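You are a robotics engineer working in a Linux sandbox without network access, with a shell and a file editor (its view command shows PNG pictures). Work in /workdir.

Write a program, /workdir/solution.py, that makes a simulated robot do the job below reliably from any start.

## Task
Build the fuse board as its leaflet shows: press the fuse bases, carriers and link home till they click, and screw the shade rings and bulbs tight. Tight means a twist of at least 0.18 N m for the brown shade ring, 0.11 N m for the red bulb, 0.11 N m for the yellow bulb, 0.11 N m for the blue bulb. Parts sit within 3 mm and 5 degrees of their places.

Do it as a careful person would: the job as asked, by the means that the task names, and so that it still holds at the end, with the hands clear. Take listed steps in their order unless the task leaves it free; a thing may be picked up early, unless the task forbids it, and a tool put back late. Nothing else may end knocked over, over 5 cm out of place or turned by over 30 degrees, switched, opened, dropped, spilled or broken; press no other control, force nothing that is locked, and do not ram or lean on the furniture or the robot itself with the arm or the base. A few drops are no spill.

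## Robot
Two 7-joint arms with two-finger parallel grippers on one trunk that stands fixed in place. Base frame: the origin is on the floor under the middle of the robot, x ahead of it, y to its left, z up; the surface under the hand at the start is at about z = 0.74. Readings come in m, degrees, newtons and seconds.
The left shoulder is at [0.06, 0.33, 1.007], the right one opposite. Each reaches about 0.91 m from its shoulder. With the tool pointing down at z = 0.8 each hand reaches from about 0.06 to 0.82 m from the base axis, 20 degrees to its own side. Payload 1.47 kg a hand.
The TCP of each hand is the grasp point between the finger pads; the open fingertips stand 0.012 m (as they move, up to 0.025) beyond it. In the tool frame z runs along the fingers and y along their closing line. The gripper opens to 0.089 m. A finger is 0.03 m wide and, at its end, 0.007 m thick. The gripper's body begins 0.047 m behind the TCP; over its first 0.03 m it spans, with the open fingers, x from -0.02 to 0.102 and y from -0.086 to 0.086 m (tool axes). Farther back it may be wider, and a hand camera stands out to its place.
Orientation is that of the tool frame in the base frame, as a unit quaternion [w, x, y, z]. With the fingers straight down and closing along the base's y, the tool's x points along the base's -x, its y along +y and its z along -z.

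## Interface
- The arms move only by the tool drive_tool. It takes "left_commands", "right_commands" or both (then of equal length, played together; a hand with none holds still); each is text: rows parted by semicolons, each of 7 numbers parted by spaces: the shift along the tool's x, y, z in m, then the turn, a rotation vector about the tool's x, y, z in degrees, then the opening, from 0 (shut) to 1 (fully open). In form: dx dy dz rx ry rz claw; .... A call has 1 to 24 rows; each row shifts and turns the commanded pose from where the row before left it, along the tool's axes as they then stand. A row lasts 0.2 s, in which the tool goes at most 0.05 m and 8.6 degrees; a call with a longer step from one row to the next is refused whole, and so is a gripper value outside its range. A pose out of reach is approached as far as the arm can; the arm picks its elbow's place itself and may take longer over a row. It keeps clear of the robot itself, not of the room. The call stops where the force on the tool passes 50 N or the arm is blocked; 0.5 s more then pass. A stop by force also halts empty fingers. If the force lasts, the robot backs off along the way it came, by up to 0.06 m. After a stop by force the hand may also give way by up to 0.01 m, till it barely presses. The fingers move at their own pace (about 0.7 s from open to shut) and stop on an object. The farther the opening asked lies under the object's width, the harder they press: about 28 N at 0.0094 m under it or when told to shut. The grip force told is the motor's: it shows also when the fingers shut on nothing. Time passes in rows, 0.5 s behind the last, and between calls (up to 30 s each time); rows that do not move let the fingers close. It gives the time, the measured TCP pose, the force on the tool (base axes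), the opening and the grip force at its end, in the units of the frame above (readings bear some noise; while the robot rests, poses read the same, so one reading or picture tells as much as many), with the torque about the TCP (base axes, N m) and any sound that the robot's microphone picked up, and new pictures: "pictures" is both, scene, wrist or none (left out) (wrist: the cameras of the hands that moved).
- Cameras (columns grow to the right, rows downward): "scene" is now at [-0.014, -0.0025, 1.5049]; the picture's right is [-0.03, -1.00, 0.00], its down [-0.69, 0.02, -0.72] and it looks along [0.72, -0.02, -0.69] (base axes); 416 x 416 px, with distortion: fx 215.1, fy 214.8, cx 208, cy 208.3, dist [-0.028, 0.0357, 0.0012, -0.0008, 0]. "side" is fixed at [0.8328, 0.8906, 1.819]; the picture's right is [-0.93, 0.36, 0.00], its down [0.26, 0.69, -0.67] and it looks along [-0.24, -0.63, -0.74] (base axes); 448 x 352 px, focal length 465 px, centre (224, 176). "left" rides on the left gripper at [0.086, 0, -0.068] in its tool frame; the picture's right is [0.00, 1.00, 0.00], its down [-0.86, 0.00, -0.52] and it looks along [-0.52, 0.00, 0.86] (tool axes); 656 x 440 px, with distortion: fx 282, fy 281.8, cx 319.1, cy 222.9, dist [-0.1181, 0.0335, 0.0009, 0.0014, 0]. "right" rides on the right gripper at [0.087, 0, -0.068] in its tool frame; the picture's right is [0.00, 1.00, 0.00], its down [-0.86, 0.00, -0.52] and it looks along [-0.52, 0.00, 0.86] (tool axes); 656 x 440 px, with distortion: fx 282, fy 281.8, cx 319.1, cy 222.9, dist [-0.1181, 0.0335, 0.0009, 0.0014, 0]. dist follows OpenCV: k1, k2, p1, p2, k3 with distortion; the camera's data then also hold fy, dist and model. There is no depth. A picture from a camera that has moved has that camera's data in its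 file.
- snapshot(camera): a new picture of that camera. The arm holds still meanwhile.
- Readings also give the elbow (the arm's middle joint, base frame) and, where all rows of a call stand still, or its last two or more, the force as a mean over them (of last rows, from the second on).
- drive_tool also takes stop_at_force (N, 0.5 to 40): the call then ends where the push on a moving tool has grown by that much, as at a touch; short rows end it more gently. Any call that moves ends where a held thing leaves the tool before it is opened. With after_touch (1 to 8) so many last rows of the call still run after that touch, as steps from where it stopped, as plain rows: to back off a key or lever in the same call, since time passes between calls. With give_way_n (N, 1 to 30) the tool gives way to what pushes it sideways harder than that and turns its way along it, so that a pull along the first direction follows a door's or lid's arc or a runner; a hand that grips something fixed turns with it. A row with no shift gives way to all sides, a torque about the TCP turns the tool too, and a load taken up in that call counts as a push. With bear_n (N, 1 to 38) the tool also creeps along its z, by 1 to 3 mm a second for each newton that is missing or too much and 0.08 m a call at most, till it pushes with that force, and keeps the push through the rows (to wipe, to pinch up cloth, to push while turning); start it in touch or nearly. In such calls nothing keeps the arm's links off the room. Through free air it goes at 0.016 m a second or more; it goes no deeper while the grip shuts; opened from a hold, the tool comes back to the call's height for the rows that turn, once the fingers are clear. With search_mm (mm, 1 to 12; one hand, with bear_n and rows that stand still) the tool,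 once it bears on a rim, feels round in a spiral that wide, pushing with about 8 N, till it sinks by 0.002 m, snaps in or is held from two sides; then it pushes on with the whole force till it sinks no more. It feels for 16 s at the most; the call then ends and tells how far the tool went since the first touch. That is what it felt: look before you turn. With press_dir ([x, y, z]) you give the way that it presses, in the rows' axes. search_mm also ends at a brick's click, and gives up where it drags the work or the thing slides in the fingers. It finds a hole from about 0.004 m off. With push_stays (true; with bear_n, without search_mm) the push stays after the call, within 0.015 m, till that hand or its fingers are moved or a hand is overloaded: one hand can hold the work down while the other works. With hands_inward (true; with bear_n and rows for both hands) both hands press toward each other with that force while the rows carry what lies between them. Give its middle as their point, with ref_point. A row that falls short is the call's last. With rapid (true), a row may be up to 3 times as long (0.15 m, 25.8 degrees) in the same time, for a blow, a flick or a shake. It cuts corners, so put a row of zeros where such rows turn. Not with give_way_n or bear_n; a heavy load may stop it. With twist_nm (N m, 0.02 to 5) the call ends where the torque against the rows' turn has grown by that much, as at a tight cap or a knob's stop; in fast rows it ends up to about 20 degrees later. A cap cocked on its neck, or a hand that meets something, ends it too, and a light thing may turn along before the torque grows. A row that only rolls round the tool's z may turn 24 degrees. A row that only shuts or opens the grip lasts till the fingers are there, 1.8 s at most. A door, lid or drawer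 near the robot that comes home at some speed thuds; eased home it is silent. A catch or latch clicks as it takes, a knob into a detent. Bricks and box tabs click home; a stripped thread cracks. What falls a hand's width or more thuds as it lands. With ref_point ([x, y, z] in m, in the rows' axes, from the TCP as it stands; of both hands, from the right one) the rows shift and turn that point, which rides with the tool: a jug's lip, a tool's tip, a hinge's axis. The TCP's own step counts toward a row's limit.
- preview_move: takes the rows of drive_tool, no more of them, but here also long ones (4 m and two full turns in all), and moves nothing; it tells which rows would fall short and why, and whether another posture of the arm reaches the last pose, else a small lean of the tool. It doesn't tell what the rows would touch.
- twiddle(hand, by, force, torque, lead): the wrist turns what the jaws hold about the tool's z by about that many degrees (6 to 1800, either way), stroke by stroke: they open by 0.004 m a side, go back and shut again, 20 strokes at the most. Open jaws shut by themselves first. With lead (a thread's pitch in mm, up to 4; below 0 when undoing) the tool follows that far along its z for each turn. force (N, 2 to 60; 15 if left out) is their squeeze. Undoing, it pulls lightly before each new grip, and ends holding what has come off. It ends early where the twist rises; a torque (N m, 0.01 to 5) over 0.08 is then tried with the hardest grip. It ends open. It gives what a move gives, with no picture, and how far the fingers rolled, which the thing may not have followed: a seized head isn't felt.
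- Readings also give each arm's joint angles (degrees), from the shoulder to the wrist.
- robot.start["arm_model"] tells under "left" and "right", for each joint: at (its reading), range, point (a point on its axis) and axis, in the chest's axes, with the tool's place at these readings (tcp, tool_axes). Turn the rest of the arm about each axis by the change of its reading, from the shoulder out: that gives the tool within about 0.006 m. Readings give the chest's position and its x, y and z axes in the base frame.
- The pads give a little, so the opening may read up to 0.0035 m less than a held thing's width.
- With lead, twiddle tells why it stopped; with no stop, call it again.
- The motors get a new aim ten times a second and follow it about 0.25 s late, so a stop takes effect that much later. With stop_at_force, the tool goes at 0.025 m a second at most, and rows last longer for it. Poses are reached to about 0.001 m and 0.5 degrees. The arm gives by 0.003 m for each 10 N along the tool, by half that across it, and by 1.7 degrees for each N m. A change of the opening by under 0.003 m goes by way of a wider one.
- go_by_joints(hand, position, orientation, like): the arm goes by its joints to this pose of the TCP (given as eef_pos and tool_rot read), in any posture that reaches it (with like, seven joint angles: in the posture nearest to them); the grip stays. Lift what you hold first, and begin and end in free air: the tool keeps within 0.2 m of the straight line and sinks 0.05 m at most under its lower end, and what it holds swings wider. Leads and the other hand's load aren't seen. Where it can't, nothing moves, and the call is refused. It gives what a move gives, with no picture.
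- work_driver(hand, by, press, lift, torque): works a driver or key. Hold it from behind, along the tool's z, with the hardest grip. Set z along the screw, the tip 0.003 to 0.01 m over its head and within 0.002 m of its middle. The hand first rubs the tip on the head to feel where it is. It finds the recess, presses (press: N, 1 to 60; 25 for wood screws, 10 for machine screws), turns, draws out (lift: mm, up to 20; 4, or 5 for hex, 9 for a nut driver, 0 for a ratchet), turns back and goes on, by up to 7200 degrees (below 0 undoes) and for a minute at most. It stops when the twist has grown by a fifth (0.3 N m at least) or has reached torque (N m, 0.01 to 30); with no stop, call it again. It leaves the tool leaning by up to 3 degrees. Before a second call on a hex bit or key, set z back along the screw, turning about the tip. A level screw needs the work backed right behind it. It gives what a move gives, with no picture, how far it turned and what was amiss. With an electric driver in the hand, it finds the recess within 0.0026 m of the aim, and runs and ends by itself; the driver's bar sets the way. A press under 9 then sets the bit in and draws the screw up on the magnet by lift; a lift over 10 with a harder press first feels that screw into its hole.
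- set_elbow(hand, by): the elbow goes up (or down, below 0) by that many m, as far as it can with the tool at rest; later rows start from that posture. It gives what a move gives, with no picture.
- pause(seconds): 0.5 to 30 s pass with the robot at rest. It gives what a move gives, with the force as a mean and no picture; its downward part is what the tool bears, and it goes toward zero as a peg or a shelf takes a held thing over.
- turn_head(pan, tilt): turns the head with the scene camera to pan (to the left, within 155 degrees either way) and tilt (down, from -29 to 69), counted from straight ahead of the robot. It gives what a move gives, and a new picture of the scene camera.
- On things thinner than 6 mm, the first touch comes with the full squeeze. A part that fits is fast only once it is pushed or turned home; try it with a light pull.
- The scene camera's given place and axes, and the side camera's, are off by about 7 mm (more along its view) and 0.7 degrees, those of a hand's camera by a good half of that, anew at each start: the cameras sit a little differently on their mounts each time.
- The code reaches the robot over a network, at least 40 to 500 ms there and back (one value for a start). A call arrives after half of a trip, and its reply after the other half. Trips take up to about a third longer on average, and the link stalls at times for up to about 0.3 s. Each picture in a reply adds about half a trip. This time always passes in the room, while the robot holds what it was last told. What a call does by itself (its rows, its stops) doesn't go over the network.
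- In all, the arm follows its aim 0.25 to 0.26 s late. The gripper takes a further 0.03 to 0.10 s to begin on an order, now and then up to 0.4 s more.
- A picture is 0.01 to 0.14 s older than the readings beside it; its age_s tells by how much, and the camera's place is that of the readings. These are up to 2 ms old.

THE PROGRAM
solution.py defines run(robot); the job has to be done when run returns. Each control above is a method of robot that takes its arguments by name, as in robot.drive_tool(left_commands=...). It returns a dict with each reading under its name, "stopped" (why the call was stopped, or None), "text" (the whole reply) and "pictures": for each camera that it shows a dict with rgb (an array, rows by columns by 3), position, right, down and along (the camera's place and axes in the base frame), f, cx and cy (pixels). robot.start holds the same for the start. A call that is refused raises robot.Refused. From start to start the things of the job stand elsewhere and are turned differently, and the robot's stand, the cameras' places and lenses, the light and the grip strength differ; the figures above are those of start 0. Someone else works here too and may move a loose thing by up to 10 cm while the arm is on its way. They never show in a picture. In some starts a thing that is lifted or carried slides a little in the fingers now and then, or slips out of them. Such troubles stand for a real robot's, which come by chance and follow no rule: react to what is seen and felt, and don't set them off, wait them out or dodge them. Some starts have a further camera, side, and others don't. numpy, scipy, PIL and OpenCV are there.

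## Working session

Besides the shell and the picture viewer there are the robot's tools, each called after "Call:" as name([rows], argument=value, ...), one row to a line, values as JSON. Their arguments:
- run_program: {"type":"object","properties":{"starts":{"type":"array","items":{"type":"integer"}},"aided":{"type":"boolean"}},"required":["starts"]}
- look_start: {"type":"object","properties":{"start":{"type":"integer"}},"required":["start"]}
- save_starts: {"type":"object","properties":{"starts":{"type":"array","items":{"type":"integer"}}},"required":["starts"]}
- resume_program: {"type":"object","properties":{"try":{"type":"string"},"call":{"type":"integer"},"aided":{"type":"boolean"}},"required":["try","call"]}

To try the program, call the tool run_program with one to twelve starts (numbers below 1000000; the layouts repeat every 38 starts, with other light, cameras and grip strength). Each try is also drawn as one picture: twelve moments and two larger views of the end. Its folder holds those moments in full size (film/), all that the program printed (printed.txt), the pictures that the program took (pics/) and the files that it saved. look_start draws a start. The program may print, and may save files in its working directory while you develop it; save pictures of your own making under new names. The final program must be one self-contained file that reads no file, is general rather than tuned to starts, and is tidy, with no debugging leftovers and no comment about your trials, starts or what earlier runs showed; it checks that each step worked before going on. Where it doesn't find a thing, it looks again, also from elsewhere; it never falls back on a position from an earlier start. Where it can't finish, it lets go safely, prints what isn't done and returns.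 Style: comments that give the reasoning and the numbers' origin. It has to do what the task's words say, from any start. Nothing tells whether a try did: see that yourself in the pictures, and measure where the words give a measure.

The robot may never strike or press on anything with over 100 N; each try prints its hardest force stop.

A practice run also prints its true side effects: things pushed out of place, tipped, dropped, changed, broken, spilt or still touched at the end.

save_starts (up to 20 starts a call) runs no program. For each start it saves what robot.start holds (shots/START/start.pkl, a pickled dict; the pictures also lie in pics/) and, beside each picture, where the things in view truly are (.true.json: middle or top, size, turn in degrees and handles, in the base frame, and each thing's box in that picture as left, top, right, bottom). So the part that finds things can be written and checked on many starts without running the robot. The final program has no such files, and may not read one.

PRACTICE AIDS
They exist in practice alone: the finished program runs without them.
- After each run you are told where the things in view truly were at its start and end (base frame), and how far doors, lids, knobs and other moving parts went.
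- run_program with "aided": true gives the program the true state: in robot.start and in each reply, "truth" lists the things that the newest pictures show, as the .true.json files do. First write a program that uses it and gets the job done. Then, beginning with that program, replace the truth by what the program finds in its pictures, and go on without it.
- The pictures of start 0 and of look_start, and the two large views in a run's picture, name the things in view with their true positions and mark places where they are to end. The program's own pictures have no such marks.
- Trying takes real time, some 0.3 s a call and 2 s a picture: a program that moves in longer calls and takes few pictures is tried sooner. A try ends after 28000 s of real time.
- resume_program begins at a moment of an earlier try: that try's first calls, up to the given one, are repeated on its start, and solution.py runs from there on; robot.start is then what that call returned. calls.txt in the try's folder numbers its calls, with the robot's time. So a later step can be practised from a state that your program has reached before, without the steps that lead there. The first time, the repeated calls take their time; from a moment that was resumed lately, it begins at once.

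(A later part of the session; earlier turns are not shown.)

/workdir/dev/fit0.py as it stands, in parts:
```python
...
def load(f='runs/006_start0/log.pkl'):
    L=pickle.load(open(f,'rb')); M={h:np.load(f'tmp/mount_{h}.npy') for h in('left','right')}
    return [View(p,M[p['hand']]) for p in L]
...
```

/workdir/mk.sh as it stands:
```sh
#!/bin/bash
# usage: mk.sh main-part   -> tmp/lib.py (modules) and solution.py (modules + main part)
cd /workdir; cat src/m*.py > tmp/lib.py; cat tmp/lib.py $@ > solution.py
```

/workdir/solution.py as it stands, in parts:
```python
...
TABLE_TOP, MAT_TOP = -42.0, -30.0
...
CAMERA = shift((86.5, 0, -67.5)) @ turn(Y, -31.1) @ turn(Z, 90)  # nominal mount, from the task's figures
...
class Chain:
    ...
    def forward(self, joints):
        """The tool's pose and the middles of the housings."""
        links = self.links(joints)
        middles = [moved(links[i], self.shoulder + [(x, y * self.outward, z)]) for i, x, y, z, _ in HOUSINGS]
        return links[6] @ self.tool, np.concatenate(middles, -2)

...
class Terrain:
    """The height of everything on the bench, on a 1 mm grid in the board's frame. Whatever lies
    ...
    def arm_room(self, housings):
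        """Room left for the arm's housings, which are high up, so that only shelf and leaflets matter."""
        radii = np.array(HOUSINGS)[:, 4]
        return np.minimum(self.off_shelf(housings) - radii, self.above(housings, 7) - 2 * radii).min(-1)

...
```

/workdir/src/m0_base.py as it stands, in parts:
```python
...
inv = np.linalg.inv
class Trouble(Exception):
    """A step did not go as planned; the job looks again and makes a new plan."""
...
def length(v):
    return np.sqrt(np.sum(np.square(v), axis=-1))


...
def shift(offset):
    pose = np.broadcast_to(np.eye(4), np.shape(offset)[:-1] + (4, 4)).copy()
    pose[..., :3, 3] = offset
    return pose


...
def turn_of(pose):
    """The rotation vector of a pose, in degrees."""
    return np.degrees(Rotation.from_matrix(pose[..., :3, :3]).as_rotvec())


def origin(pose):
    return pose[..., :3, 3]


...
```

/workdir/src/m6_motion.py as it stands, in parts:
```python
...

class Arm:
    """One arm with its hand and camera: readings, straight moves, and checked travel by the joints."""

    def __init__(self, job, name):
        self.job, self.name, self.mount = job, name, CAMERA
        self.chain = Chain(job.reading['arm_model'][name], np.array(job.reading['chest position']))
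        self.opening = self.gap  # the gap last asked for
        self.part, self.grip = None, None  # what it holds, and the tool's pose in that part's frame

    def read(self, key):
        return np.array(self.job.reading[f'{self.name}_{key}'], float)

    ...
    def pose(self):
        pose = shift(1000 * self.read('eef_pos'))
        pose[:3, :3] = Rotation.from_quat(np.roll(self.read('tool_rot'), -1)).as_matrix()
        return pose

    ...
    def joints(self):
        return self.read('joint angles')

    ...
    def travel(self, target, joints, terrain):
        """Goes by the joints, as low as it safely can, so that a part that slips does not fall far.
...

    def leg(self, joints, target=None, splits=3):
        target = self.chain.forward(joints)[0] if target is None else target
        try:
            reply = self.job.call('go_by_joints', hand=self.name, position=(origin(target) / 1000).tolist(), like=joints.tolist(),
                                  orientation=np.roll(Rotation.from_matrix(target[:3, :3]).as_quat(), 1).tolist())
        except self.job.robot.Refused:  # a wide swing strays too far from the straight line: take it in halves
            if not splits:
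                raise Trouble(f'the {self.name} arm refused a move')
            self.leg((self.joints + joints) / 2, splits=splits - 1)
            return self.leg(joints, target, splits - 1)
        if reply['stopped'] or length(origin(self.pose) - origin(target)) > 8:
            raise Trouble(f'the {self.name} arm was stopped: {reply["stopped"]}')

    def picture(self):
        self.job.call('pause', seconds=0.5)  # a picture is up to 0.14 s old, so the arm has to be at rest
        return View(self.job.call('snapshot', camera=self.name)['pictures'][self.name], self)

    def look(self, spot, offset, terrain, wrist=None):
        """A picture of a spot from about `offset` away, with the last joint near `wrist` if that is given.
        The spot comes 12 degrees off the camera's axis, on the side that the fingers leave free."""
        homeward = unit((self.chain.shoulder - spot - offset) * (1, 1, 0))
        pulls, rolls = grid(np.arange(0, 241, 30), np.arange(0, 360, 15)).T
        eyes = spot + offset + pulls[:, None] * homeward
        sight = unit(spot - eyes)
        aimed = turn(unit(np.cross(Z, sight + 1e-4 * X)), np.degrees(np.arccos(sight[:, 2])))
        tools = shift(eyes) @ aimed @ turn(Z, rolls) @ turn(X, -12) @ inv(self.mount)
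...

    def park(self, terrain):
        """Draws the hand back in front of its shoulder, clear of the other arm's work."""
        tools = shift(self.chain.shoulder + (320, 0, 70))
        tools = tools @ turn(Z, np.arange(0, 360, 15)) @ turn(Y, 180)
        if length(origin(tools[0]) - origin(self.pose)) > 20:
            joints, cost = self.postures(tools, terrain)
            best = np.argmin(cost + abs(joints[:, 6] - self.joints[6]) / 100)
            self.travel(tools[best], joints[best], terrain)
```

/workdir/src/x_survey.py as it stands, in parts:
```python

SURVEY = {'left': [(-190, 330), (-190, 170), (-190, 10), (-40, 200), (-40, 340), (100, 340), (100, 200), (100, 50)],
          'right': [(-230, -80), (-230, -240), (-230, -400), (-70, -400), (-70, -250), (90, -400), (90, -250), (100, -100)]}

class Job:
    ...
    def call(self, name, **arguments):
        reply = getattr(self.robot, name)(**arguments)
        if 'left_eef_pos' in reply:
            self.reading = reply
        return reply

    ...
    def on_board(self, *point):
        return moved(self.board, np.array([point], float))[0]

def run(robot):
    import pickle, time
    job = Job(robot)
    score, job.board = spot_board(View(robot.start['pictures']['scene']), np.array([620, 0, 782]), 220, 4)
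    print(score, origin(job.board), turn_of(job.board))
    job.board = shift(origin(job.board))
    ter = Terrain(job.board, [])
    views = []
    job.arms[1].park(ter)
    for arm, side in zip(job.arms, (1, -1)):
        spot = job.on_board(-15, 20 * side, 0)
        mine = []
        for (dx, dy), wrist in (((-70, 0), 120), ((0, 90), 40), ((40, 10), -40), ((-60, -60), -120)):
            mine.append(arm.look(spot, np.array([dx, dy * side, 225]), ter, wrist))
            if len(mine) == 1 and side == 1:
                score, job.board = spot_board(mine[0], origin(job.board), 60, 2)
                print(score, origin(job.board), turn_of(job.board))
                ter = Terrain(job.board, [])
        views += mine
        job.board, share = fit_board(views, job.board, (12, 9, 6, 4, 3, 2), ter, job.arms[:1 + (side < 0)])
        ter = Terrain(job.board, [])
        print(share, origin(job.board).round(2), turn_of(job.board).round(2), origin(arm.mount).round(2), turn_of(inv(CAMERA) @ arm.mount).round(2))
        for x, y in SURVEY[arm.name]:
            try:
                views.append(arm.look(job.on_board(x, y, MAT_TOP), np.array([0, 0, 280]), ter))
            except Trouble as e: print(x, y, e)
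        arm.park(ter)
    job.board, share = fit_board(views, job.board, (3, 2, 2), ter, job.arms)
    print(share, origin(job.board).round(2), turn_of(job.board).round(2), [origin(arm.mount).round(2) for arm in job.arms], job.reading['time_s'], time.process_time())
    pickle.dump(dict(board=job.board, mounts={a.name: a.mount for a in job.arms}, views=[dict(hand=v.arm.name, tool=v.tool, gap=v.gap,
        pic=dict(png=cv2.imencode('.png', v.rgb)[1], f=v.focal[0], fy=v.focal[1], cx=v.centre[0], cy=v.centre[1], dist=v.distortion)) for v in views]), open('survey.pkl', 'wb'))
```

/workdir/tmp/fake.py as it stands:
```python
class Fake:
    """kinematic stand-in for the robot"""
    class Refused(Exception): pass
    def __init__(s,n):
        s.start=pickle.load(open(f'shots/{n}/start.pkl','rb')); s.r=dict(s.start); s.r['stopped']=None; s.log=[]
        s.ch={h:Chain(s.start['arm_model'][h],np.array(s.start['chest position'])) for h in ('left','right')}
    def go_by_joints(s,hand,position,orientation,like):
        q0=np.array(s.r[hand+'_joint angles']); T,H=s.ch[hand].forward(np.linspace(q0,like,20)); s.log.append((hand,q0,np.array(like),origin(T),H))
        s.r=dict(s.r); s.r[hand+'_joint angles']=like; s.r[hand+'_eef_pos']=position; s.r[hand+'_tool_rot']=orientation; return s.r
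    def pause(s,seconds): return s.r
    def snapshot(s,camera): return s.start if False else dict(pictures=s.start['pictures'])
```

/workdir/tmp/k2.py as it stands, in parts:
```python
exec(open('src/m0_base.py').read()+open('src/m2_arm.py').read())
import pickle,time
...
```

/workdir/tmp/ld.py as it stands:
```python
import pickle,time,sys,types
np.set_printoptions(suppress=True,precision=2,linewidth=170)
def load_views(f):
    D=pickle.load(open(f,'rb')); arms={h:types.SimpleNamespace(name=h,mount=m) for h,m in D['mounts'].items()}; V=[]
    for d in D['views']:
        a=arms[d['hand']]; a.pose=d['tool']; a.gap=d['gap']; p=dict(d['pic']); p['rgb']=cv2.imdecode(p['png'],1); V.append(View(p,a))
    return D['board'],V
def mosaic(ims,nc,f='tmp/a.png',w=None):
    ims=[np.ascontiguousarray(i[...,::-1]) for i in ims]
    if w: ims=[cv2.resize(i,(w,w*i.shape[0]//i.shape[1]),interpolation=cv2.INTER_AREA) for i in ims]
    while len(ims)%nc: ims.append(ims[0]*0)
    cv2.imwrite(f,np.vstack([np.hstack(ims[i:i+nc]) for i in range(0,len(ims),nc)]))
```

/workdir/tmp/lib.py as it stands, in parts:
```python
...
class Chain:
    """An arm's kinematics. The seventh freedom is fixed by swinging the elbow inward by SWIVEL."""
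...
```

```bash
cd /workdir; python3 - <<'E'
s=open('src/m6_motion.py').read()
a=s.index('    def leg(self'); b=s.index('    def picture(')
s=s[:a]+'''    def leg(self, joints, target=None, splits=3):
        """One move by the joints. The robot refuses a swing that dips or strays far, so that goes in halves."""
        tools = self.chain.forward(np.linspace(self.joints, joints, 9))[0]
        way, target = origin(tools), tools[-1] if target is None else target
        stray = length(way - np.linspace(way[0], way[-1], 9)).max()
        if not splits or (stray < 120 and way[:, 2].min() > way[[0, -1], 2].min() - 30):
            try:
                reply = self.job.call('go_by_joints', hand=self.name, position=(origin(target) / 1000).tolist(),
                                      orientation=quaternion(target), like=joints.tolist())
                if reply['stopped'] or length(origin(self.pose) - origin(target)) > 8:
                    raise Trouble(f'the {self.name} arm was stopped: {reply["stopped"]}')
                return
            except self.job.robot.Refused:
                if not splits:
                    raise Trouble(f'the {self.name} arm refused a move')
        self.leg((self.joints + joints) / 2, splits=splits - 1)
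        self.leg(joints, target, splits - 1)

    def tuck(self):
        """Brings the elbow inward from any first posture: with the upper arm upright, the first and third
        joints turn against each other and the hand stays where it is, well above the bench."""
        for first in (self.joints[0], 100):
            self.leg(np.array([first, 0, -first, 100, 0, 80, self.joints[6]]))

'''+s[b:]
open('src/m6_motion.py','w').write(s)
s=open('src/m0_base.py').read()
s=s.replace('''def origin(pose):''','''def quaternion(pose):
    return np.roll(Rotation.from_matrix(pose[:3, :3]).as_quat(), 1).tolist()


def origin(pose):''')
open('src/m0_base.py','w').write(s)
s=open('src/x_survey.py').read()
s=s.replace("    job.arms[1].park(ter)\n","    for arm in job.arms:\n        arm.tuck()\n    job.arms[1].park(ter)\n")
s=s.replace("""SURVEY = {'left': [(-190, 330), (-190, 170), (-190, 10), (-40, 200), (-40, 340), (100, 340), (100, 200), (100, 50)],
          'right': [(-230, -80), (-230, -240), (-230, -400), (-70, -400), (-70, -250), (90, -400), (90, -250), (100, -100)]}""",
"""SURVEY = {'left': [(-170, 20), (-170, 180), (-170, 340), (-30, 380), (-30, 220), (110, 360), (110, 210), (110, 50)],
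          'right': [(-210, -80), (-210, -250), (-190, -410), (-60, -250), (-50, -420), (100, -420), (100, -270), (110, -110)]}""")
s=s.replace("""        if 'left_eef_pos' in reply:
""","""        if name == 'go_by_joints':
            d = abs(np.array(reply[arguments['hand'] + '_joint angles']) - arguments['like'])
            if d.max() > 4: print('posture off', d.round(), np.round(arguments['like']))
        if 'left_eef_pos' in reply:
""")
s=s.replace("    print(score, origin(job.board), turn_of(job.board))\n    job.board = shift","    job.board = shift").replace("                print(score, origin(job.board), turn_of(job.board))\n","")
s=s.replace("        print(share, origin(job.board).round(2), turn_of(job.board).round(2), origin(arm.mount).round(2), turn_of(inv(CAMERA) @ arm.mount).round(2))\n","")
s=s.replace("[origin(arm.mount).round(2) for arm in job.arms], ","")
open('src/x_survey.py','w').write(s)
E
./mk.sh src/x_survey.py
cat > tmp/a3.py <<'E'
exec(open('solution.py').read()); exec(open('tmp/ld.py').read()); exec(open('tmp/fake.py').read())
B=pickle.load(open('tmp/board_rough.pkl','rb'))
for n in (0,9,27,33,35,30,18,3):
    r=Fake(n); job=Job(r); job.board=shift((B[n][0]*1000,B[n][1]*1000,782)); ter=Terrain(job.board,[]); out=[]
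    for arm in job.arms[::-1]:
        k=len(r.log)
        try: arm.tuck(); arm.park(ter); P=np.vstack([l[3] for l in r.log[k:]]); out.append(f'{len(r.log)-k} legs zmin {P[:,2].min():.0f} shelf {min(ter.arm_room(l[4]).min() for l in r.log[k:]):.0f} from {ter.arm_room(r.log[k][4])[0]:.0f}')
        except Trouble as e: out.append(str(e))
        k=len(r.log)
        for x,y in SURVEY[arm.name]:
            try: v=arm.look(job.on_board(x, y, MAT_TOP), np.array([0, 0, 280]), ter); out.append(int(length(origin(v.camera)-job.on_board(x,y,250))))
            except Trouble as e: out.append(str(e))
        arm.park(ter); out.append(len(r.log)-k)
    print(n,out)
print(r.log[1][3][-1],r.log[2][2])
E
python3 tmp/a3.py
```

```text
0 ['3 legs zmin 1012 shelf -85 from -85', 0, 0, 0, 0, 0, 0, 0, 0, 9, '3 legs zmin 1043 shelf 273 from 284', 0, 0, 0, 0, 0, 0, 0, 0, 9]
9 ['3 legs zmin 1023 shelf -82 from -82', 0, 0, 0, 0, 0, 0, 0, 0, 9, '3 legs zmin 1022 shelf 274 from 286', 0, 0, 0, 0, 0, 0, 0, 0, 9]
27 ['3 legs zmin 999 shelf -46 from -46', 0, 0, 0, 0, 0, 0, 0, 0, 9, '3 legs zmin 1005 shelf 273 from 289', 0, 0, 0, 0, 0, 0, 0, 0, 9]
33 ['no clear way for the right arm', 0, 0, 0, 0, 0, 0, 0, 0, 9, '3 legs zmin 1044 shelf 266 from 266', 0, 0, 0, 0, 0, 0, 0, 0, 9]
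35 ['3 legs zmin 1037 shelf -27 from -27', 0, 0, 0, 0, 0, 0, 0, 0, 9, '3 legs zmin 1044 shelf 274 from 289', 0, 0, 0, 0, 0, 0, 0, 29, 9]
30 ['3 legs zmin 1038 shelf -43 from -43', 0, 0, 0, 0, 0, 0, 0, 0, 9, '3 legs zmin 1044 shelf 261 from 261', 0, 0, 0, 0, 0, 0, 0, 0, 9]
18 ['3 legs zmin 1032 shelf -51 from -23', 0, 0, 0, 0, 0, 0, 0, 0, 9, '3 legs zmin 1044 shelf 235 from 235', 0, 0, 0, 0, 0, 0, 0, 0, 9]
3 ['3 legs zmin 1015 shelf -53 from -53', 0, 0, 0, 0, 0, 0, 0, 0, 9, '3 legs zmin 1038 shelf 274 from 288', 0, 0, 0, 0, 0, 0, 0, 0, 9]
[ 539.23 -329.92 1070.04] [ 138.91   36.83 -151.06  126.61   16.9    86.78 -138.2 ]
```

```bash
cd /workdir; python3 - <<'E'
s=open('src/m6_motion.py').read()
s=s.replace('''        for first in (self.joints[0], 100):
            self.leg(np.array([first, 0, -first, 100, 0, 80, self.joints[6]]))
''','''        for first in (self.joints[0], PARKED[0]):
            self.leg(np.array([first, 0, 15 - first, 100, 0, 80, self.joints[6]]))
        self.leg(np.r_[PARKED, self.joints[6]])
''')
a=s.index('    def park(')
s=s[:a]+'''    def park(self, terrain):
        joints = np.r_[PARKED, self.joints[6]]
        if abs(joints - self.joints).max() > 5:
            self.travel(self.chain.forward(joints)[0], joints, terrain)
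'''
s=s.replace('''class Arm:''','''PARKED = 130, 30, -140, 122, 18, 80  # the hand high up in front of its shoulder, clear of the other arm's work


class Arm:''')
open('src/m6_motion.py','w').write(s)
E
sed -i '/job.arms\[1\].park(ter)/d' src/x_survey.py
./mk.sh src/x_survey.py; sed -i 's/^print(r.log.*/print(r.log[2][3][-1],r.log[2][2], job.arms[0].pose)/' tmp/a3.py; python3 tmp/a3.py
```

```text
0 ['3 legs zmin 1014 shelf -85 from -85', 0, 0, 0, 0, 0, 0, 0, 0, 9, '3 legs zmin 1056 shelf 280 from 284', 0, 0, 0, 0, 0, 0, 0, 0, 9]
9 ['3 legs zmin 1024 shelf -82 from -82', 0, 0, 0, 0, 0, 0, 0, 0, 9, '3 legs zmin 1022 shelf 280 from 286', 0, 0, 0, 0, 0, 0, 0, 0, 9]
27 ['3 legs zmin 1001 shelf -46 from -46', 0, 0, 0, 0, 0, 0, 0, 0, 9, '3 legs zmin 1005 shelf 280 from 289', 0, 0, 0, 0, 0, 0, 0, 0, 9]
33 ['3 legs zmin 1048 shelf -134 from -134', 0, 0, 0, 0, 0, 0, 0, 0, 9, '3 legs zmin 1056 shelf 266 from 266', 0, 0, 0, 0, 0, 0, 0, 0, 9]
35 ['3 legs zmin 1046 shelf -27 from -27', 0, 0, 0, 0, 0, 0, 0, 0, 9, '3 legs zmin 1049 shelf 280 from 289', 0, 0, 0, 0, 0, 0, 0, 29, 9]
30 ['3 legs zmin 1038 shelf -43 from -43', 0, 0, 0, 0, 0, 0, 0, 0, 9, '3 legs zmin 1056 shelf 261 from 261', 0, 0, 0, 0, 0, 0, 0, 0, 9]
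18 ['3 legs zmin 1032 shelf -35 from -23', 0, 0, 0, 0, 0, 0, 0, 0, 9, '3 legs zmin 1056 shelf 235 from 235', 0, 0, 0, 0, 0, 0, 0, 0, 9]
3 ['3 legs zmin 1016 shelf -53 from -53', 0, 0, 0, 0, 0, 0, 0, 0, 9, '3 legs zmin 1038 shelf 280 from 288', 0, 0, 0, 0, 0, 0, 0, 0, 9]
[ 437.04 -326.65 1064.03] [ 130.    30.  -140.   122.    18.    80.  -139.9] [[   0.71   -0.7     0.03  436.97]
 [  -0.7    -0.71    0.03  327.  ]
 [   0.01   -0.04   -1.   1064.11]
 [   0.      0.      0.      1.  ]]
```

Call:
run_program(starts=[9,27,33,16,18,35], aided=true)

```text
start 9: the program ran to its end; ended at 105 s after 82 calls; force stops 0; side effects: none; picture: runs/014_start9/film.png
truly, at the start (base frame, m): cream lamp dome middle [0.433, -0.275, 0.761], turned 60.0 degrees; cream lamp dome middle [0.726, -0.492, 0.752], turned 104.0 degrees; cream lamp dome middle [0.479, -0.454, 0.761], turned 137.0 degrees; large fuse base middle [0.504, 0.267, 0.767], turned 6.0 degrees; large fuse carrier middle [0.423, 0.06, 0.759], turned 152.0 degrees; brown shade ring middle [0.583, -0.521, 0.746], turned 94.0 degrees; red bulb middle [0.736, -0.131, 0.789], turned -42.0 degrees; medium fuse base middle [0.416, -0.048, 0.76], turned 107.0 degrees; medium fuse carrier middle [0.671, 0.287, 0.766], turned -98.0 degrees; brown shade ring middle [0.638, -0.333, 0.758], turned 90.0 degrees; yellow bulb middle [0.713, -0.406, 0.792], turned 90.0 degrees; small fuse base middle [0.424, 0.176, 0.758], turned 146.0 degrees; small fuse carrier middle [0.738, 0.021, 0.766], turned 34.0 degrees; brown shade ring middle [0.651, -0.501, 0.746], turned -1.0 degrees; blue bulb middle [0.552, -0.298, 0.789], turned 155.0 degrees; black neutral link middle [0.723, 0.168, 0.763], turned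 0.0 degrees
truly, at the end (base frame, m): cream lamp dome middle [0.433, -0.275, 0.761], turned 60.0 degrees; cream lamp dome middle [0.726, -0.492, 0.752], turned 104.0 degrees; cream lamp dome middle [0.479, -0.454, 0.761], turned 137.0 degrees; large fuse base middle [0.504, 0.267, 0.767], turned 6.0 degrees; large fuse carrier middle [0.423, 0.06, 0.759], turned 152.0 degrees; brown shade ring middle [0.583, -0.521, 0.746], turned 94.0 degrees; red bulb middle [0.736, -0.131, 0.789], turned -42.0 degrees; medium fuse base middle [0.416, -0.048, 0.76], turned 107.0 degrees; medium fuse carrier middle [0.671, 0.287, 0.766], turned -98.0 degrees; brown shade ring middle [0.638, -0.333, 0.758], turned 90.0 degrees; yellow bulb middle [0.713, -0.406, 0.792], turned 90.0 degrees; small fuse base middle [0.424, 0.176, 0.758], turned 146.0 degrees; small fuse carrier middle [0.738, 0.021, 0.766], turned 34.0 degrees; brown shade ring middle [0.651, -0.501, 0.746], turned -1.0 degrees; blue bulb middle [0.552, -0.298, 0.789], turned 155.0 degrees; black neutral link middle [0.723, 0.168, 0.763], turned 0.0 degrees
posture off [7. 0. 7. 0. 0. 0. 0.] [  73.    0.  -58.  100.    0.   80. -145.]
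posture off [64.  0. 64.  0.  0.  0.  0.] [ 130.    0. -115.  100.    0.   80. -145.]
posture off [6. 0. 6. 0. 0. 0. 0.] [ -82.    0.   97.  100.    0.   80. -150.]
posture off [205.   0. 205.   0.   0.   0.   0.] [ 130.    0. -115.  100.    0.   80. -150.]
posture off [4. 2. 6. 0. 4. 1. 2.] [  73.   34.  -52.   87.   26.   71. -117.]
posture off [3. 4. 5. 1. 4. 3. 2.] [  90.   28.  -70.  106.   44.   79. -130.]
posture off [3. 2. 4. 0. 3. 2. 1.] [ 39.  37. -49.  85.  49.  71. -95.]
posture off [3. 2. 5. 0. 4. 1. 2.] [ 47.  41. -43.  76.  48.  68. -78.]
posture off [5. 2. 3. 0. 3. 1. 2.] [ 130.   30. -140.  122.   18.   80.  -77.]
posture off [3. 3. 4. 0. 4. 1. 2.] [  83.   29.  -66.  103.   30.   62. -114.]
posture off [4. 2. 3. 0. 3. 1. 3.] [ 130.   30. -140.  122.   18.   80.  -44.]
0.9551374819102749 [582.9  -44.88 782.68] [0.   0.   0.05] 104.6 2.226637593

start 27: the program ran to its end; ended at 118 s after 82 calls; force stops 0; side effects: none; picture: runs/014_start27/film.png
truly, at the start (base frame, m): cream lamp dome middle [0.465, -0.002, 0.752], turned 14.0 degrees; cream lamp dome middle [0.456, -0.168, 0.752], turned 129.0 degrees; cream lamp dome middle [0.548, -0.404, 0.764], turned 90.0 degrees; large fuse base middle [0.563, 0.237, 0.767], turned -90.0 degrees; large fuse carrier middle [0.776, 0.138, 0.771], turned 1.0 degrees; brown shade ring middle [0.477, -0.508, 0.746], turned -176.0 degrees; red bulb middle [0.653, -0.403, 0.789], turned -77.0 degrees; medium fuse base middle [0.543, 0.153, 0.765], turned 84.0 degrees; medium fuse carrier middle [0.756, 0.297, 0.771], turned -60.0 degrees; brown shade ring middle [0.354, -0.393, 0.746], turned -71.0 degrees; yellow bulb middle [0.687, -0.305, 0.789], turned -95.0 degrees;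 small fuse base middle [0.459, 0.15, 0.751], turned -137.0 degrees; small fuse carrier middle [0.644, 0.324, 0.764], turned 96.0 degrees; brown shade ring middle [0.331, -0.233, 0.746], turned 161.0 degrees; blue bulb middle [0.657, -0.495, 0.777], turned 71.0 degrees; black neutral link middle [0.801, 0.028, 0.77], turned -177.0 degrees
truly, at the end (base frame, m): cream lamp dome middle [0.465, -0.002, 0.752], turned 14.0 degrees; cream lamp dome middle [0.456, -0.168, 0.752], turned 129.0 degrees; cream lamp dome middle [0.548, -0.404, 0.764], turned 90.0 degrees; large fuse base middle [0.563, 0.237, 0.767], turned -90.0 degrees; large fuse carrier middle [0.776, 0.138, 0.771], turned 1.0 degrees; brown shade ring middle [0.477, -0.508, 0.746], turned -176.0 degrees; red bulb middle [0.653, -0.403, 0.789], turned -77.0 degrees; medium fuse base middle [0.543, 0.153, 0.765], turned 84.0 degrees; medium fuse carrier middle [0.756, 0.297, 0.771], turned -60.0 degrees; brown shade ring middle [0.354, -0.393, 0.746], turned -71.0 degrees; yellow bulb middle [0.687, -0.305, 0.789], turned -95.0 degrees; small fuse base middle [0.459, 0.15, 0.751], turned -137.0 degrees; small fuse carrier middle [0.644, 0.324, 0.764], turned 96.0 degrees; brown shade ring middle [0.331, -0.233, 0.746], turned 161.0 degrees; blue bulb middle [0.657, -0.495, 0.777], turned 71.0 degrees; black neutral link middle [0.801, 0.028, 0.77], turned -177.0 degrees
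posture off [7. 0. 7. 0. 0. 0. 0.] [  27.    0.  -12.  100.    0.   80. -151.]
posture off [110.   0. 110.   0.   0.   0.   0.] [ 130.    0. -115.  100.    0.   80. -151.]
posture off [3. 3. 4. 0. 2. 1. 2.] [  75.   15.  -72.  111.    9.   80. -151.]
posture off [189.   0. 189.   0.   0.   0.   0.] [ 130.    0. -115.  100.    0.   80. -144.]
posture off [3. 2. 5. 0. 4. 1. 2.] [  64.   38.  -46.   80.   28.   68. -105.]
posture off [5. 2. 3. 0. 3. 1. 3.] [ 130.   30. -140.  122.   18.   80.  -60.]
posture off [3. 2. 4. 0. 3. 1. 2.] [  66.   34.  -54.   91.   30.   65. -114.]
posture off [5. 2. 3. 0. 3. 1. 2.] [ 130.   30. -140.  122.   18.   80.  -44.]
0.9491623339110341 [632.96 -44.99 781.89] [0.   0.   0.04] 117.8 2.233553547

start 33: the program crashed; ended at 70 s after 52 calls; force stops 0; side effects: none; picture: runs/014_start33/film.png
truly, at the start (base frame, m): cream lamp dome middle [0.576, -0.119, 0.764], turned 150.0 degrees; cream lamp dome middle [0.61, -0.265, 0.764], turned -33.0 degrees; cream lamp dome middle [0.504, -0.244, 0.764], turned 36.0 degrees; large fuse base middle [0.762, 0.303, 0.767], turned -82.0 degrees; large fuse carrier middle [0.454, 0.214, 0.759], turned -82.0 degrees; brown shade ring middle [0.703, -0.357, 0.746], turned 2.0 degrees; red bulb middle [0.695, -0.254, 0.789], turned -35.0 degrees; medium fuse base middle [0.461, 0.29, 0.759], turned -51.0 degrees; medium fuse carrier middle [0.553, 0.353, 0.771], turned -130.0 degrees; brown shade ring middle [0.688, -0.183, 0.758], turned 90.0 degrees; yellow bulb middle [0.665, -0.107, 0.789], turned -135.0 degrees; small fuse base middle [0.563, 0.455, 0.763], turned -90.0 degrees; small fuse carrier middle [0.478, 0.472, 0.759], turned -172.0 degrees; brown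 shade ring middle [0.45, -0.077, 0.746], turned 81.0 degrees; blue bulb middle [0.455, 0.015, 0.759], turned 83.0 degrees; black neutral link middle [0.788, 0.217, 0.763], turned -125.0 degrees
truly, at the end (base frame, m): cream lamp dome middle [0.576, -0.119, 0.764], turned 150.0 degrees; cream lamp dome middle [0.61, -0.265, 0.764], turned -33.0 degrees; cream lamp dome middle [0.504, -0.244, 0.764], turned 36.0 degrees; large fuse base middle [0.762, 0.303, 0.767], turned -82.0 degrees; large fuse carrier middle [0.454, 0.214, 0.759], turned -82.0 degrees; brown shade ring middle [0.703, -0.357, 0.746], turned 2.0 degrees; red bulb middle [0.695, -0.254, 0.789], turned -35.0 degrees; medium fuse base middle [0.461, 0.29, 0.759], turned -51.0 degrees; medium fuse carrier middle [0.553, 0.353, 0.771], turned -130.0 degrees; brown shade ring middle [0.688, -0.183, 0.758], turned 90.0 degrees; yellow bulb middle [0.665, -0.107, 0.789], turned -135.0 degrees; small fuse base middle [0.563, 0.455, 0.763], turned -90.0 degrees; small fuse carrier middle [0.478, 0.472, 0.759], turned -172.0 degrees; brown shade ring middle [0.45, -0.077, 0.746], turned 81.0 degrees; blue bulb middle [0.455, 0.015, 0.759], turned 83.0 degrees; black neutral link middle [0.788, 0.217, 0.763], turned -125.0 degrees
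posture off [5. 0. 4. 0. 0. 0. 0.] [  75.    0.  -60.  100.    0.   80. -148.]
posture off [60.  0. 60.  0.  0.  0.  0.] [ 130.    0. -115.  100.    0.   80. -148.]
posture off [50.  0. 50.  0.  0.  0.  0.] [ 130.    0. -115.  100.    0.   80. -141.]
posture off [3. 2. 5. 0. 4. 1. 2.] [  70.   31.  -60.   98.   30.   63. -120.]
posture off [1. 4. 2. 1. 3. 3. 2.] [  88.   25.  -87.  115.   43.   79. -135.]
posture off [2. 2. 4. 1. 3. 2. 2.] [  35.   30.  -60.   96.   45.   80. -126.]
posture off [4. 2. 3. 0. 2. 1. 2.] [ 130.   30. -140.  122.   18.   80.  -88.]
Traceback (most recent call last):
  File "solution.py", line 682, in leg
    reply = self.job.call('go_by_joints', hand=self.name, position=(origin(target) / 1000).tolist(),
  File "solution.py", line 738, in call
    reply = getattr(self.robot, name)(**arguments)
Refused: it found no way there; nothing moved

During handling of the above exception, another exception occurred:

Traceback (most recent call last):
  File "solution.py", line 765, in run
    mine.append(arm.look(spot, np.array([dx, dy * side, 225]), ter, wrist))
                ~~~~~~~~^^^^^^^^^^^^^^^^^^^^^^^^^^^^^^^^^^^^^^^^^^^^^^^^^^
  File "solution.py", line 720, in look
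    self.travel(tools[best], joints[best], terrain)
    ~~~~~~~~~~~^^^^^^^^^^^^^^^^^^^^^^^^^^^^^^^^^^^^
  File "solution.py", line 672, in travel
    return self.leg(joints, target)
           ~~~~~~~~^^^^^^^^^^^^^^^^
  File "solution.py", line 691, in leg
    self.leg(joints, target, splits - 1)
    ~~~~~~~~^^^^^^^^^^^^^^^^^^^^^^^^^^^^
  File "solution.py", line 691, in leg
    self.leg(joints, target, splits - 1)
    ~~~~~~~~^^^^^^^^^^^^^^^^^^^^^^^^^^^^
  File "solution.py", line 691, in leg
    self.leg(joints, target, splits - 1)
    ~~~~~~~~^^^^^^^^^^^^^^^^^^^^^^^^^^^^
  File "solution.py", line 689, in leg
    raise Trouble(f'the {self.name} arm refused a move')
<run_path>.Trouble: the right arm refused a move

start 16: the program ran to its end; ended at 107 s after 82 calls; force stops 0; side effects: none; picture: runs/014_start16/film.png
truly, at the start (base frame, m): cream lamp dome middle [0.702, -0.43, 0.752], turned -123.0 degrees; cream lamp dome middle [0.406, -0.25, 0.752], turned 23.0 degrees; cream lamp dome middle [0.601, -0.402, 0.762], turned -122.0 degrees; large fuse base middle [0.402, 0.168, 0.761], turned -40.0 degrees; large fuse carrier middle [0.399, 0.276, 0.759], turned -60.0 degrees; brown shade ring middle [0.631, -0.247, 0.758], turned -6.0 degrees; red bulb middle [0.486, -0.422, 0.777], turned 143.0 degrees; medium fuse base middle [0.427, 0.074, 0.759], turned -1.0 degrees; medium fuse carrier middle [0.736, 0.224, 0.771], turned -10.0 degrees; brown shade ring middle [0.539, -0.256, 0.758], turned 99.0 degrees; yellow bulb middle [0.713, -0.356, 0.792], turned 90.0 degrees; small fuse base middle [0.587, 0.24, 0.763], turned 44.0 degrees; small fuse carrier middle [0.404, 0.39, 0.752], turned -35.0 degrees; brown shade ring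 middle [0.723, -0.129, 0.758], turned 8.0 degrees; blue bulb middle [0.713, -0.204, 0.792], turned 90.0 degrees; black neutral link middle [0.726, 0.287, 0.772], turned -90.0 degrees
truly, at the end (base frame, m): cream lamp dome middle [0.702, -0.43, 0.752], turned -123.0 degrees; cream lamp dome middle [0.406, -0.25, 0.752], turned 23.0 degrees; cream lamp dome middle [0.601, -0.402, 0.762], turned -122.0 degrees; large fuse base middle [0.402, 0.168, 0.761], turned -40.0 degrees; large fuse carrier middle [0.399, 0.276, 0.759], turned -60.0 degrees; brown shade ring middle [0.631, -0.247, 0.758], turned -6.0 degrees; red bulb middle [0.486, -0.422, 0.777], turned 143.0 degrees; medium fuse base middle [0.427, 0.074, 0.759], turned -1.0 degrees; medium fuse carrier middle [0.736, 0.224, 0.771], turned -10.0 degrees; brown shade ring middle [0.539, -0.256, 0.758], turned 99.0 degrees; yellow bulb middle [0.713, -0.356, 0.792], turned 90.0 degrees; small fuse base middle [0.587, 0.24, 0.763], turned 44.0 degrees; small fuse carrier middle [0.404, 0.39, 0.752], turned -35.0 degrees; brown shade ring middle [0.723, -0.129, 0.758], turned 8.0 degrees; blue bulb middle [0.713, -0.204, 0.792], turned 90.0 degrees; black neutral link middle [0.726, 0.287, 0.772], turned -90.0 degrees
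posture off [5. 0. 5. 0. 0. 0. 0.] [  40.    0.  -25.  100.    0.   80. -153.]
posture off [95.  0. 95.  0.  0.  0.  0.] [ 130.    0. -115.  100.    0.   80. -153.]
posture off [3. 4. 5. 0. 3. 0. 3.] [  82.   15.  -80.  111.    9.   80. -153.]
posture off [48.  0. 48.  0.  0.  0.  0.] [ 130.    0. -115.  100.    0.   80. -139.]
posture off [4. 2. 6. 0. 4. 1. 2.] [  71.   34.  -52.   88.   26.   71. -119.]
posture off [3. 4. 5. 1. 3. 3. 2.] [  85.   28.  -69.  103.   39.   84. -145.]
posture off [3. 2. 4. 0. 3. 1. 1.] [ 35.  36. -49.  85.  48.  74. -98.]
posture off [3. 1. 5. 0. 4. 1. 2.] [ 37.  44. -40.  67.  47.  78. -95.]
posture off [4. 2. 3. 0. 2. 1. 2.] [ 130.   30. -140.  122.   18.   80.  -93.]
posture off [3. 2. 4. 0. 3. 1. 2.] [  79.   31.  -59.   97.   29.   63. -108.]
posture off [5. 2. 4. 0. 5. 1. 4.] [ 155.   46. -149.  159.    6.   53.   56.]
posture off [6. 3. 4. 0. 3. 1. 3.] [ 130.   30. -140.  122.   18.   80.   29.]
0.949602848534648 [583.09   5.06 781.42] [0.   0.   0.05] 107.3 2.173577524

start 18: the program ran to its end; ended at 110 s after 82 calls; force stops 0; side effects: none; picture: runs/014_start18/film.png
truly, at the start (base frame, m): cream lamp dome middle [0.401, -0.124, 0.752], turned -122.0 degrees; cream lamp dome middle [0.403, -0.227, 0.752], turned -95.0 degrees; cream lamp dome middle [0.585, -0.158, 0.764], turned -166.0 degrees; large fuse base middle [0.425, 0.396, 0.764], turned -67.0 degrees; large fuse carrier middle [0.638, 0.27, 0.773], turned -90.0 degrees; brown shade ring middle [0.433, -0.41, 0.746], turned -123.0 degrees; red bulb middle [0.727, -0.025, 0.789], turned -134.0 degrees; medium fuse base middle [0.428, 0.094, 0.762], turned -134.0 degrees; medium fuse carrier middle [0.413, 0.258, 0.754],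 turned -156.0 degrees; brown shade ring middle [0.627, -0.295, 0.758], turned -31.0 degrees; yellow bulb middle [0.69, -0.378, 0.777], turned 124.0 degrees; small fuse base middle [0.739, 0.237, 0.763], turned -163.0 degrees; small fuse carrier middle [0.549, 0.423, 0.764], turned 2.0 degrees; brown shade ring middle [0.566, -0.411, 0.746], turned -34.0 degrees; blue bulb middle [0.713, -0.154, 0.792], turned 90.0 degrees; black neutral link middle [0.718, 0.399, 0.763], turned -82.0 degrees
truly, at the end (base frame, m): cream lamp dome middle [0.401, -0.124, 0.752], turned -122.0 degrees; cream lamp dome middle [0.403, -0.227, 0.752], turned -95.0 degrees; cream lamp dome middle [0.585, -0.158, 0.764], turned -166.0 degrees; large fuse base middle [0.425, 0.396, 0.764], turned -67.0 degrees; large fuse carrier middle [0.638, 0.27, 0.773], turned -90.0 degrees; brown shade ring middle [0.433, -0.41, 0.746], turned -123.0 degrees; red bulb middle [0.727, -0.025, 0.789], turned -134.0 degrees; medium fuse base middle [0.428, 0.094, 0.762], turned -134.0 degrees; medium fuse carrier middle [0.413, 0.258, 0.754], turned -156.0 degrees; brown shade ring middle [0.627, -0.295, 0.758], turned -31.0 degrees; yellow bulb middle [0.69, -0.378, 0.777], turned 124.0 degrees; small fuse base middle [0.739, 0.237, 0.763], turned -163.0 degrees; small fuse carrier middle [0.549, 0.423, 0.764], turned 2.0 degrees; brown shade ring middle [0.566, -0.411, 0.746], turned -34.0 degrees; blue bulb middle [0.713, -0.154, 0.792], turned 90.0 degrees; black neutral link middle [0.718, 0.399, 0.763], turned -82.0 degrees
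posture off [5. 0. 5. 0. 0. 0. 0.] [  80.    0.  -65.  100.    0.   80. -134.]
posture off [55.  0. 55.  0.  0.  0.  0.] [ 130.    0. -115.  100.    0.   80. -134.]
posture off [8. 0. 8. 0. 0. 0. 0.] [  26.    0.  -11.  100.    0.   80. -149.]
posture off [112.   0. 112.   0.   0.   0.   0.] [ 130.    0. -115.  100.    0.   80. -149.]
posture off [4. 2. 5. 0. 2. 0. 2.] [  74.   15.  -71.  111.    9.   80. -149.]
posture off [3. 3. 4. 0. 4. 1. 3.] [  87.   28.  -71.  108.   30.   61. -117.]
posture off [1. 4. 1. 1. 3. 3. 3.] [  99.   25.  -89.  116.   41.   81. -140.]
posture off [2. 1. 4. 0. 3. 2. 1.] [  35.   42.  -42.   72.   47.   79. -100.]
posture off [4. 2. 3. 0. 2. 1. 2.] [ 130.   30. -140.  122.   18.   80.  -99.]
posture off [3. 3. 4. 0. 3. 2. 2.] [ 80.  31. -62. 104.  48.  59. -46.]
posture off [3. 2. 5. 0. 3. 1. 2.] [  75.   34.  -52.   89.   28.   65. -102.]
posture off [2. 5. 4. 1. 4. 3. 3.] [ 100.   26.  -80.  112.   39.   82. -145.]
posture off [5. 4. 5. 0. 5. 1. 4.] [ 144.   33. -132.  144.    5.   61.   94.]
posture off [6. 3. 4. 0. 4. 1. 3.] [ 130.   30. -140.  122.   18.   80.   71.]
0.9654440739618066 [583.02  55.16 782.22] [0. 0. 0.] 110.0 2.188490989

start 35: the program ran to its end; ended at 117 s after 82 calls; force stops 0; side effects: none; picture: runs/014_start35/film.png
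truly, at the start (base frame, m): cream lamp dome middle [0.608, -0.551, 0.752], turned 57.0 degrees; cream lamp dome middle [0.514, -0.448, 0.758], turned -101.0 degrees; cream lamp dome middle [0.607, -0.42, 0.764], turned -169.0 degrees; large fuse base middle [0.61, 0.237, 0.767], turned 147.0 degrees; large fuse carrier middle [0.506, 0.028, 0.759], turned 113.0 degrees; brown shade ring middle [0.692, -0.299, 0.758], turned -79.0 degrees; red bulb middle [0.571, -0.307, 0.789], turned -66.0 degrees; medium fuse base middle [0.613, 0.12, 0.765], turned -90.0 degrees; medium fuse carrier middle [0.699, 0.264, 0.771], turned -168.0 degrees; brown shade ring middle [0.738, -0.383, 0.758], turned 90.0 degrees; yellow bulb middle [0.741, -0.549, 0.777], turned 160.0 degrees; small fuse base middle [0.509, 0.109, 0.751], turned 16.0 degrees; small fuse carrier middle [0.719, 0.183, 0.766], turned -179.0 degrees; brown shade ring middle [0.72, -0.457, 0.758], turned 90.0 degrees; blue bulb middle [0.501, -0.378, 0.777], turned 91.0 degrees; black neutral link middle [0.784, 0.218, 0.763], turned -157.0 degrees
truly, at the end (base frame, m): cream lamp dome middle [0.608, -0.551, 0.752], turned 57.0 degrees; cream lamp dome middle [0.514, -0.448, 0.758], turned -101.0 degrees; cream lamp dome middle [0.607, -0.42, 0.764], turned -169.0 degrees; large fuse base middle [0.61, 0.237, 0.767], turned 147.0 degrees; large fuse carrier middle [0.506, 0.028, 0.759], turned 113.0 degrees; brown shade ring middle [0.692, -0.299, 0.758], turned -79.0 degrees; red bulb middle [0.571, -0.307, 0.789], turned -66.0 degrees; medium fuse base middle [0.613, 0.12, 0.765], turned -90.0 degrees; medium fuse carrier middle [0.699, 0.264, 0.771], turned -168.0 degrees; brown shade ring middle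 [0.738, -0.383, 0.758], turned 90.0 degrees; yellow bulb middle [0.741, -0.549, 0.777], turned 160.0 degrees; small fuse base middle [0.509, 0.109, 0.751], turned 16.0 degrees; small fuse carrier middle [0.719, 0.183, 0.766], turned -179.0 degrees; brown shade ring middle [0.72, -0.457, 0.758], turned 90.0 degrees; blue bulb middle [0.501, -0.378, 0.777], turned 91.0 degrees; black neutral link middle [0.784, 0.218, 0.763], turned -157.0 degrees
posture off [6. 0. 6. 0. 0. 0. 0.] [  41.    0.  -26.  100.    0.   80. -152.]
posture off [95.  0. 96.  0.  0.  0.  0.] [ 130.    0. -115.  100.    0.   80. -151.]
posture off [4. 4. 5. 0. 3. 0. 3.] [  82.   15.  -80.  111.    9.   80. -151.]
posture off [4. 0. 4. 0. 0. 0. 0.] [  75.    0.  -60.  100.    0.   80. -138.]
posture off [59.  0. 59.  0.  0.  0.  0.] [ 130.    0. -115.  100.    0.   80. -139.]
posture off [3. 1. 5. 1. 4. 0. 2.] [ 56.  48. -38.  63.  28.  68. -85.]
posture off [3. 3. 4. 0. 3. 2. 2.] [ 87.  29. -66. 105.  50.  63. -88.]
posture off [3. 3. 5. 0. 4. 2. 2.] [ 53.  32. -56.  96.  49.  68. -93.]
posture off [2. 1. 4. 1. 3. 2. 1.] [ 35.  46. -39.  69.  44.  62. -54.]
posture off [5. 2. 3. 0. 3. 1. 2.] [ 130.   30. -140.  122.   18.   80.  -52.]
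posture off [0. 4. 2. 1. 3. 3. 2.] [  80.   25.  -86.  113.   40.   82. -139.]
posture off [5. 2. 3. 0. 3. 1. 2.] [ 130.   30. -140.  122.   18.   80.  -44.]
0.922841225626741 [683.22 -94.88 781.84] [ 0.    0.   -0.03] 116.7 2.129128776
```

```bash
cd /workdir; tail -12 runs/014_start33/calls.txt | cut -c1-330; head -8 runs/014_start27/calls.txt | cut -c1-250
```

```text
37 52.6 s pause
38 52.8 s snapshot
39 54.3 s go_by_joints
40 55.6 s pause
41 55.8 s snapshot
42 57.0 s go_by_joints
43 58.3 s pause
44 58.5 s snapshot
45 61.6 s go_by_joints
46 65.3 s go_by_joints
47 67.7 s go_by_joints
48 69.6 s go_by_joints
1 1.3 s go_by_joints
2 4.1 s go_by_joints
3 6.2 s go_by_joints
4 8.4 s go_by_joints
5 10.0 s go_by_joints
6 14.3 s go_by_joints
7 17.2 s go_by_joints
8 20.1 s go_by_joints
```

View /workdir/runs/014_start33/film.png

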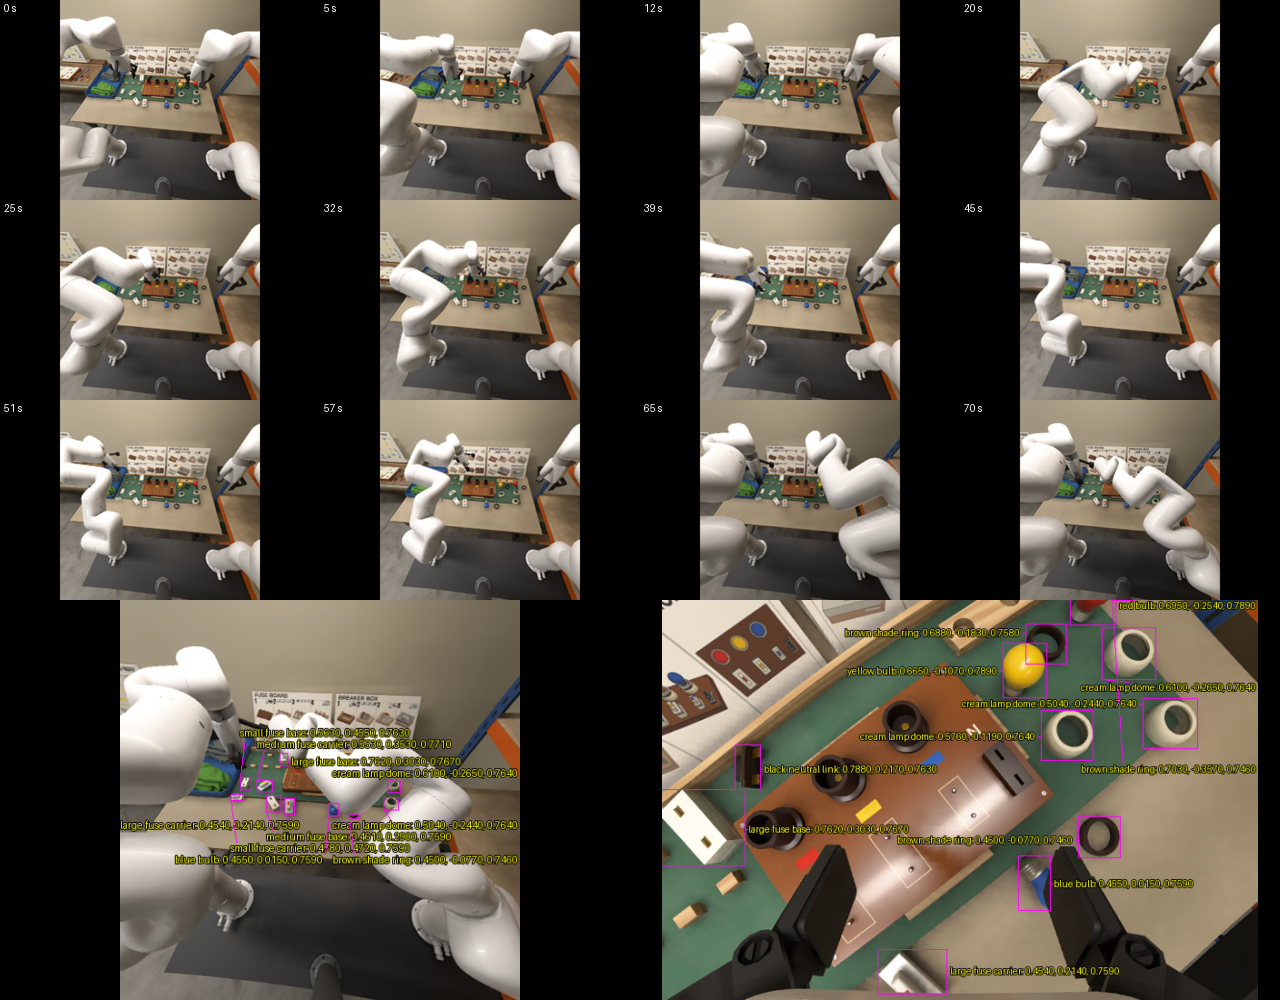

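```bash
cd /workdir; cat > tmp/a4.py <<'E'
exec(open('tmp/lib.py').read()); exec(open('tmp/ld.py').read())
S=pickle.load(open('shots/0/start.pkl','rb'))
c=Chain(S['arm_model']['right'],np.array(S['chest position']))
ter=Terrain(shift((633,95,782)),[])
for q in ([130,30,-140,122,18,80],[150,45,-155,135,15,85],[155,50,-160,135,12,95],[150,50,-155,130,12,100]):
    T,H=c.forward(np.r_[q,0.]); print(q,origin(T),T[:3,2],ter.arm_room(H),H[1],H[-1])
E
python3 tmp/a4.py
```

```text
[130, 30, -140, 122, 18, 80] [ 437.06 -326.56 1063.98] [ 0.03 -0.03 -1.  ] -13.494419707876034 [  13.63 -222.56 1280.55] [ 428.63 -319.99 1311.02]
[150, 45, -155, 135, 15, 85] [ 344.78 -305.09 1062.26] [ 0.03 -0.05 -1.  ] 7.607412910706614 [ -79.56 -223.88 1247.39] [ 337.22 -292.85 1309.12]
[155, 50, -160, 135, 12, 95] [ 292.4  -303.32 1077.63] [-0.04 -0.05 -1.  ] 7.454700287226217 [-107.43 -232.13 1232.65] [ 302.94 -291.36 1324.39]
[150, 50, -155, 130, 12, 100] [ 288.15 -294.5  1096.37] [-0.08 -0.11 -0.99] 28.355170024892914 [ -97.14 -213.73 1231.32] [ 307.46 -267.94 1341.45]
```

```bash
cd /workdir; python3 - <<'E'
s=open('src/m6_motion.py').read()
s=s.replace("PARKED = 130, 30, -140, 122, 18, 80","PARKED = 145, 48, -150, 130, 12, 98")
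s=s.replace('''        """Brings the elbow inward from any first posture: with the upper arm upright, the first and third
        joints turn against each other and the hand stays where it is, well above the bench."""
        for first in (self.joints[0], PARKED[0]):
            self.leg(np.array([first, 0, 15 - first, 100, 0, 80, self.joints[6]]))
''','''        """Parks the arm from any first posture. Setting the upper arm upright first keeps the hand high."""
        self.leg(np.array([self.joints[0], 0, 15 - self.joints[0], 100, 0, 80, self.joints[6]]))
''')
open('src/m6_motion.py','w').write(s)
E
sed -i 's/if d.max() > 4: print/if d.max() > 12: print/' src/x_survey.py
./mk.sh src/x_survey.py;  python3 tmp/a3.py
```

```text
0 ['3 legs zmin 1001 shelf -85 from -85', 0, 0, 0, 0, 0, 0, 0, 0, 9, '3 legs zmin 944 shelf 258 from 284', 0, 0, 0, 0, 0, 0, 0, 0, 9]
9 ['3 legs zmin 836 shelf -82 from -82', 0, 0, 0, 0, 0, 0, 0, 0, 9, '3 legs zmin 991 shelf 258 from 286', 0, 0, 0, 0, 0, 0, 0, 0, 9]
27 ['3 legs zmin 849 shelf -46 from -46', 0, 0, 0, 0, 0, 0, 0, 0, 9, '3 legs zmin 931 shelf 258 from 289', 0, 0, 0, 0, 0, 0, 0, 0, 9]
33 ['3 legs zmin 1004 shelf -134 from -134', 0, 0, 0, 0, 0, 0, 0, 0, 9, '3 legs zmin 993 shelf 258 from 266', 0, 0, 0, 0, 0, 0, 0, 0, 9]
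35 ['3 legs zmin 993 shelf -27 from -27', 0, 0, 0, 0, 0, 0, 0, 0, 9, '3 legs zmin 949 shelf 258 from 289', 0, 0, 0, 0, 0, 0, 0, 29, 9]
30 ['3 legs zmin 967 shelf -43 from -43', 0, 0, 0, 0, 0, 0, 0, 0, 9, '3 legs zmin 978 shelf 258 from 261', 0, 0, 0, 0, 0, 0, 0, 0, 9]
18 ['3 legs zmin 930 shelf -35 from -23', 0, 0, 0, 0, 0, 0, 0, 0, 9, '3 legs zmin 1000 shelf 235 from 235', 0, 0, 0, 0, 0, 0, 0, 0, 9]
3 ['3 legs zmin 1003 shelf -53 from -53', 0, 0, 0, 0, 0, 0, 0, 0, 9, '3 legs zmin 956 shelf 258 from 288', 0, 0, 0, 0, 0, 0, 0, 0, 9]
[ 303.1  -300.24 1082.03] [ 145.    48.  -150.   130.    12.    98.  -139.9] [[   0.66   -0.74   -0.11  303.04]
 [  -0.73   -0.67    0.15  300.59]
 [  -0.19   -0.02   -0.98 1082.13]
 [   0.      0.      0.      1.  ]]
```

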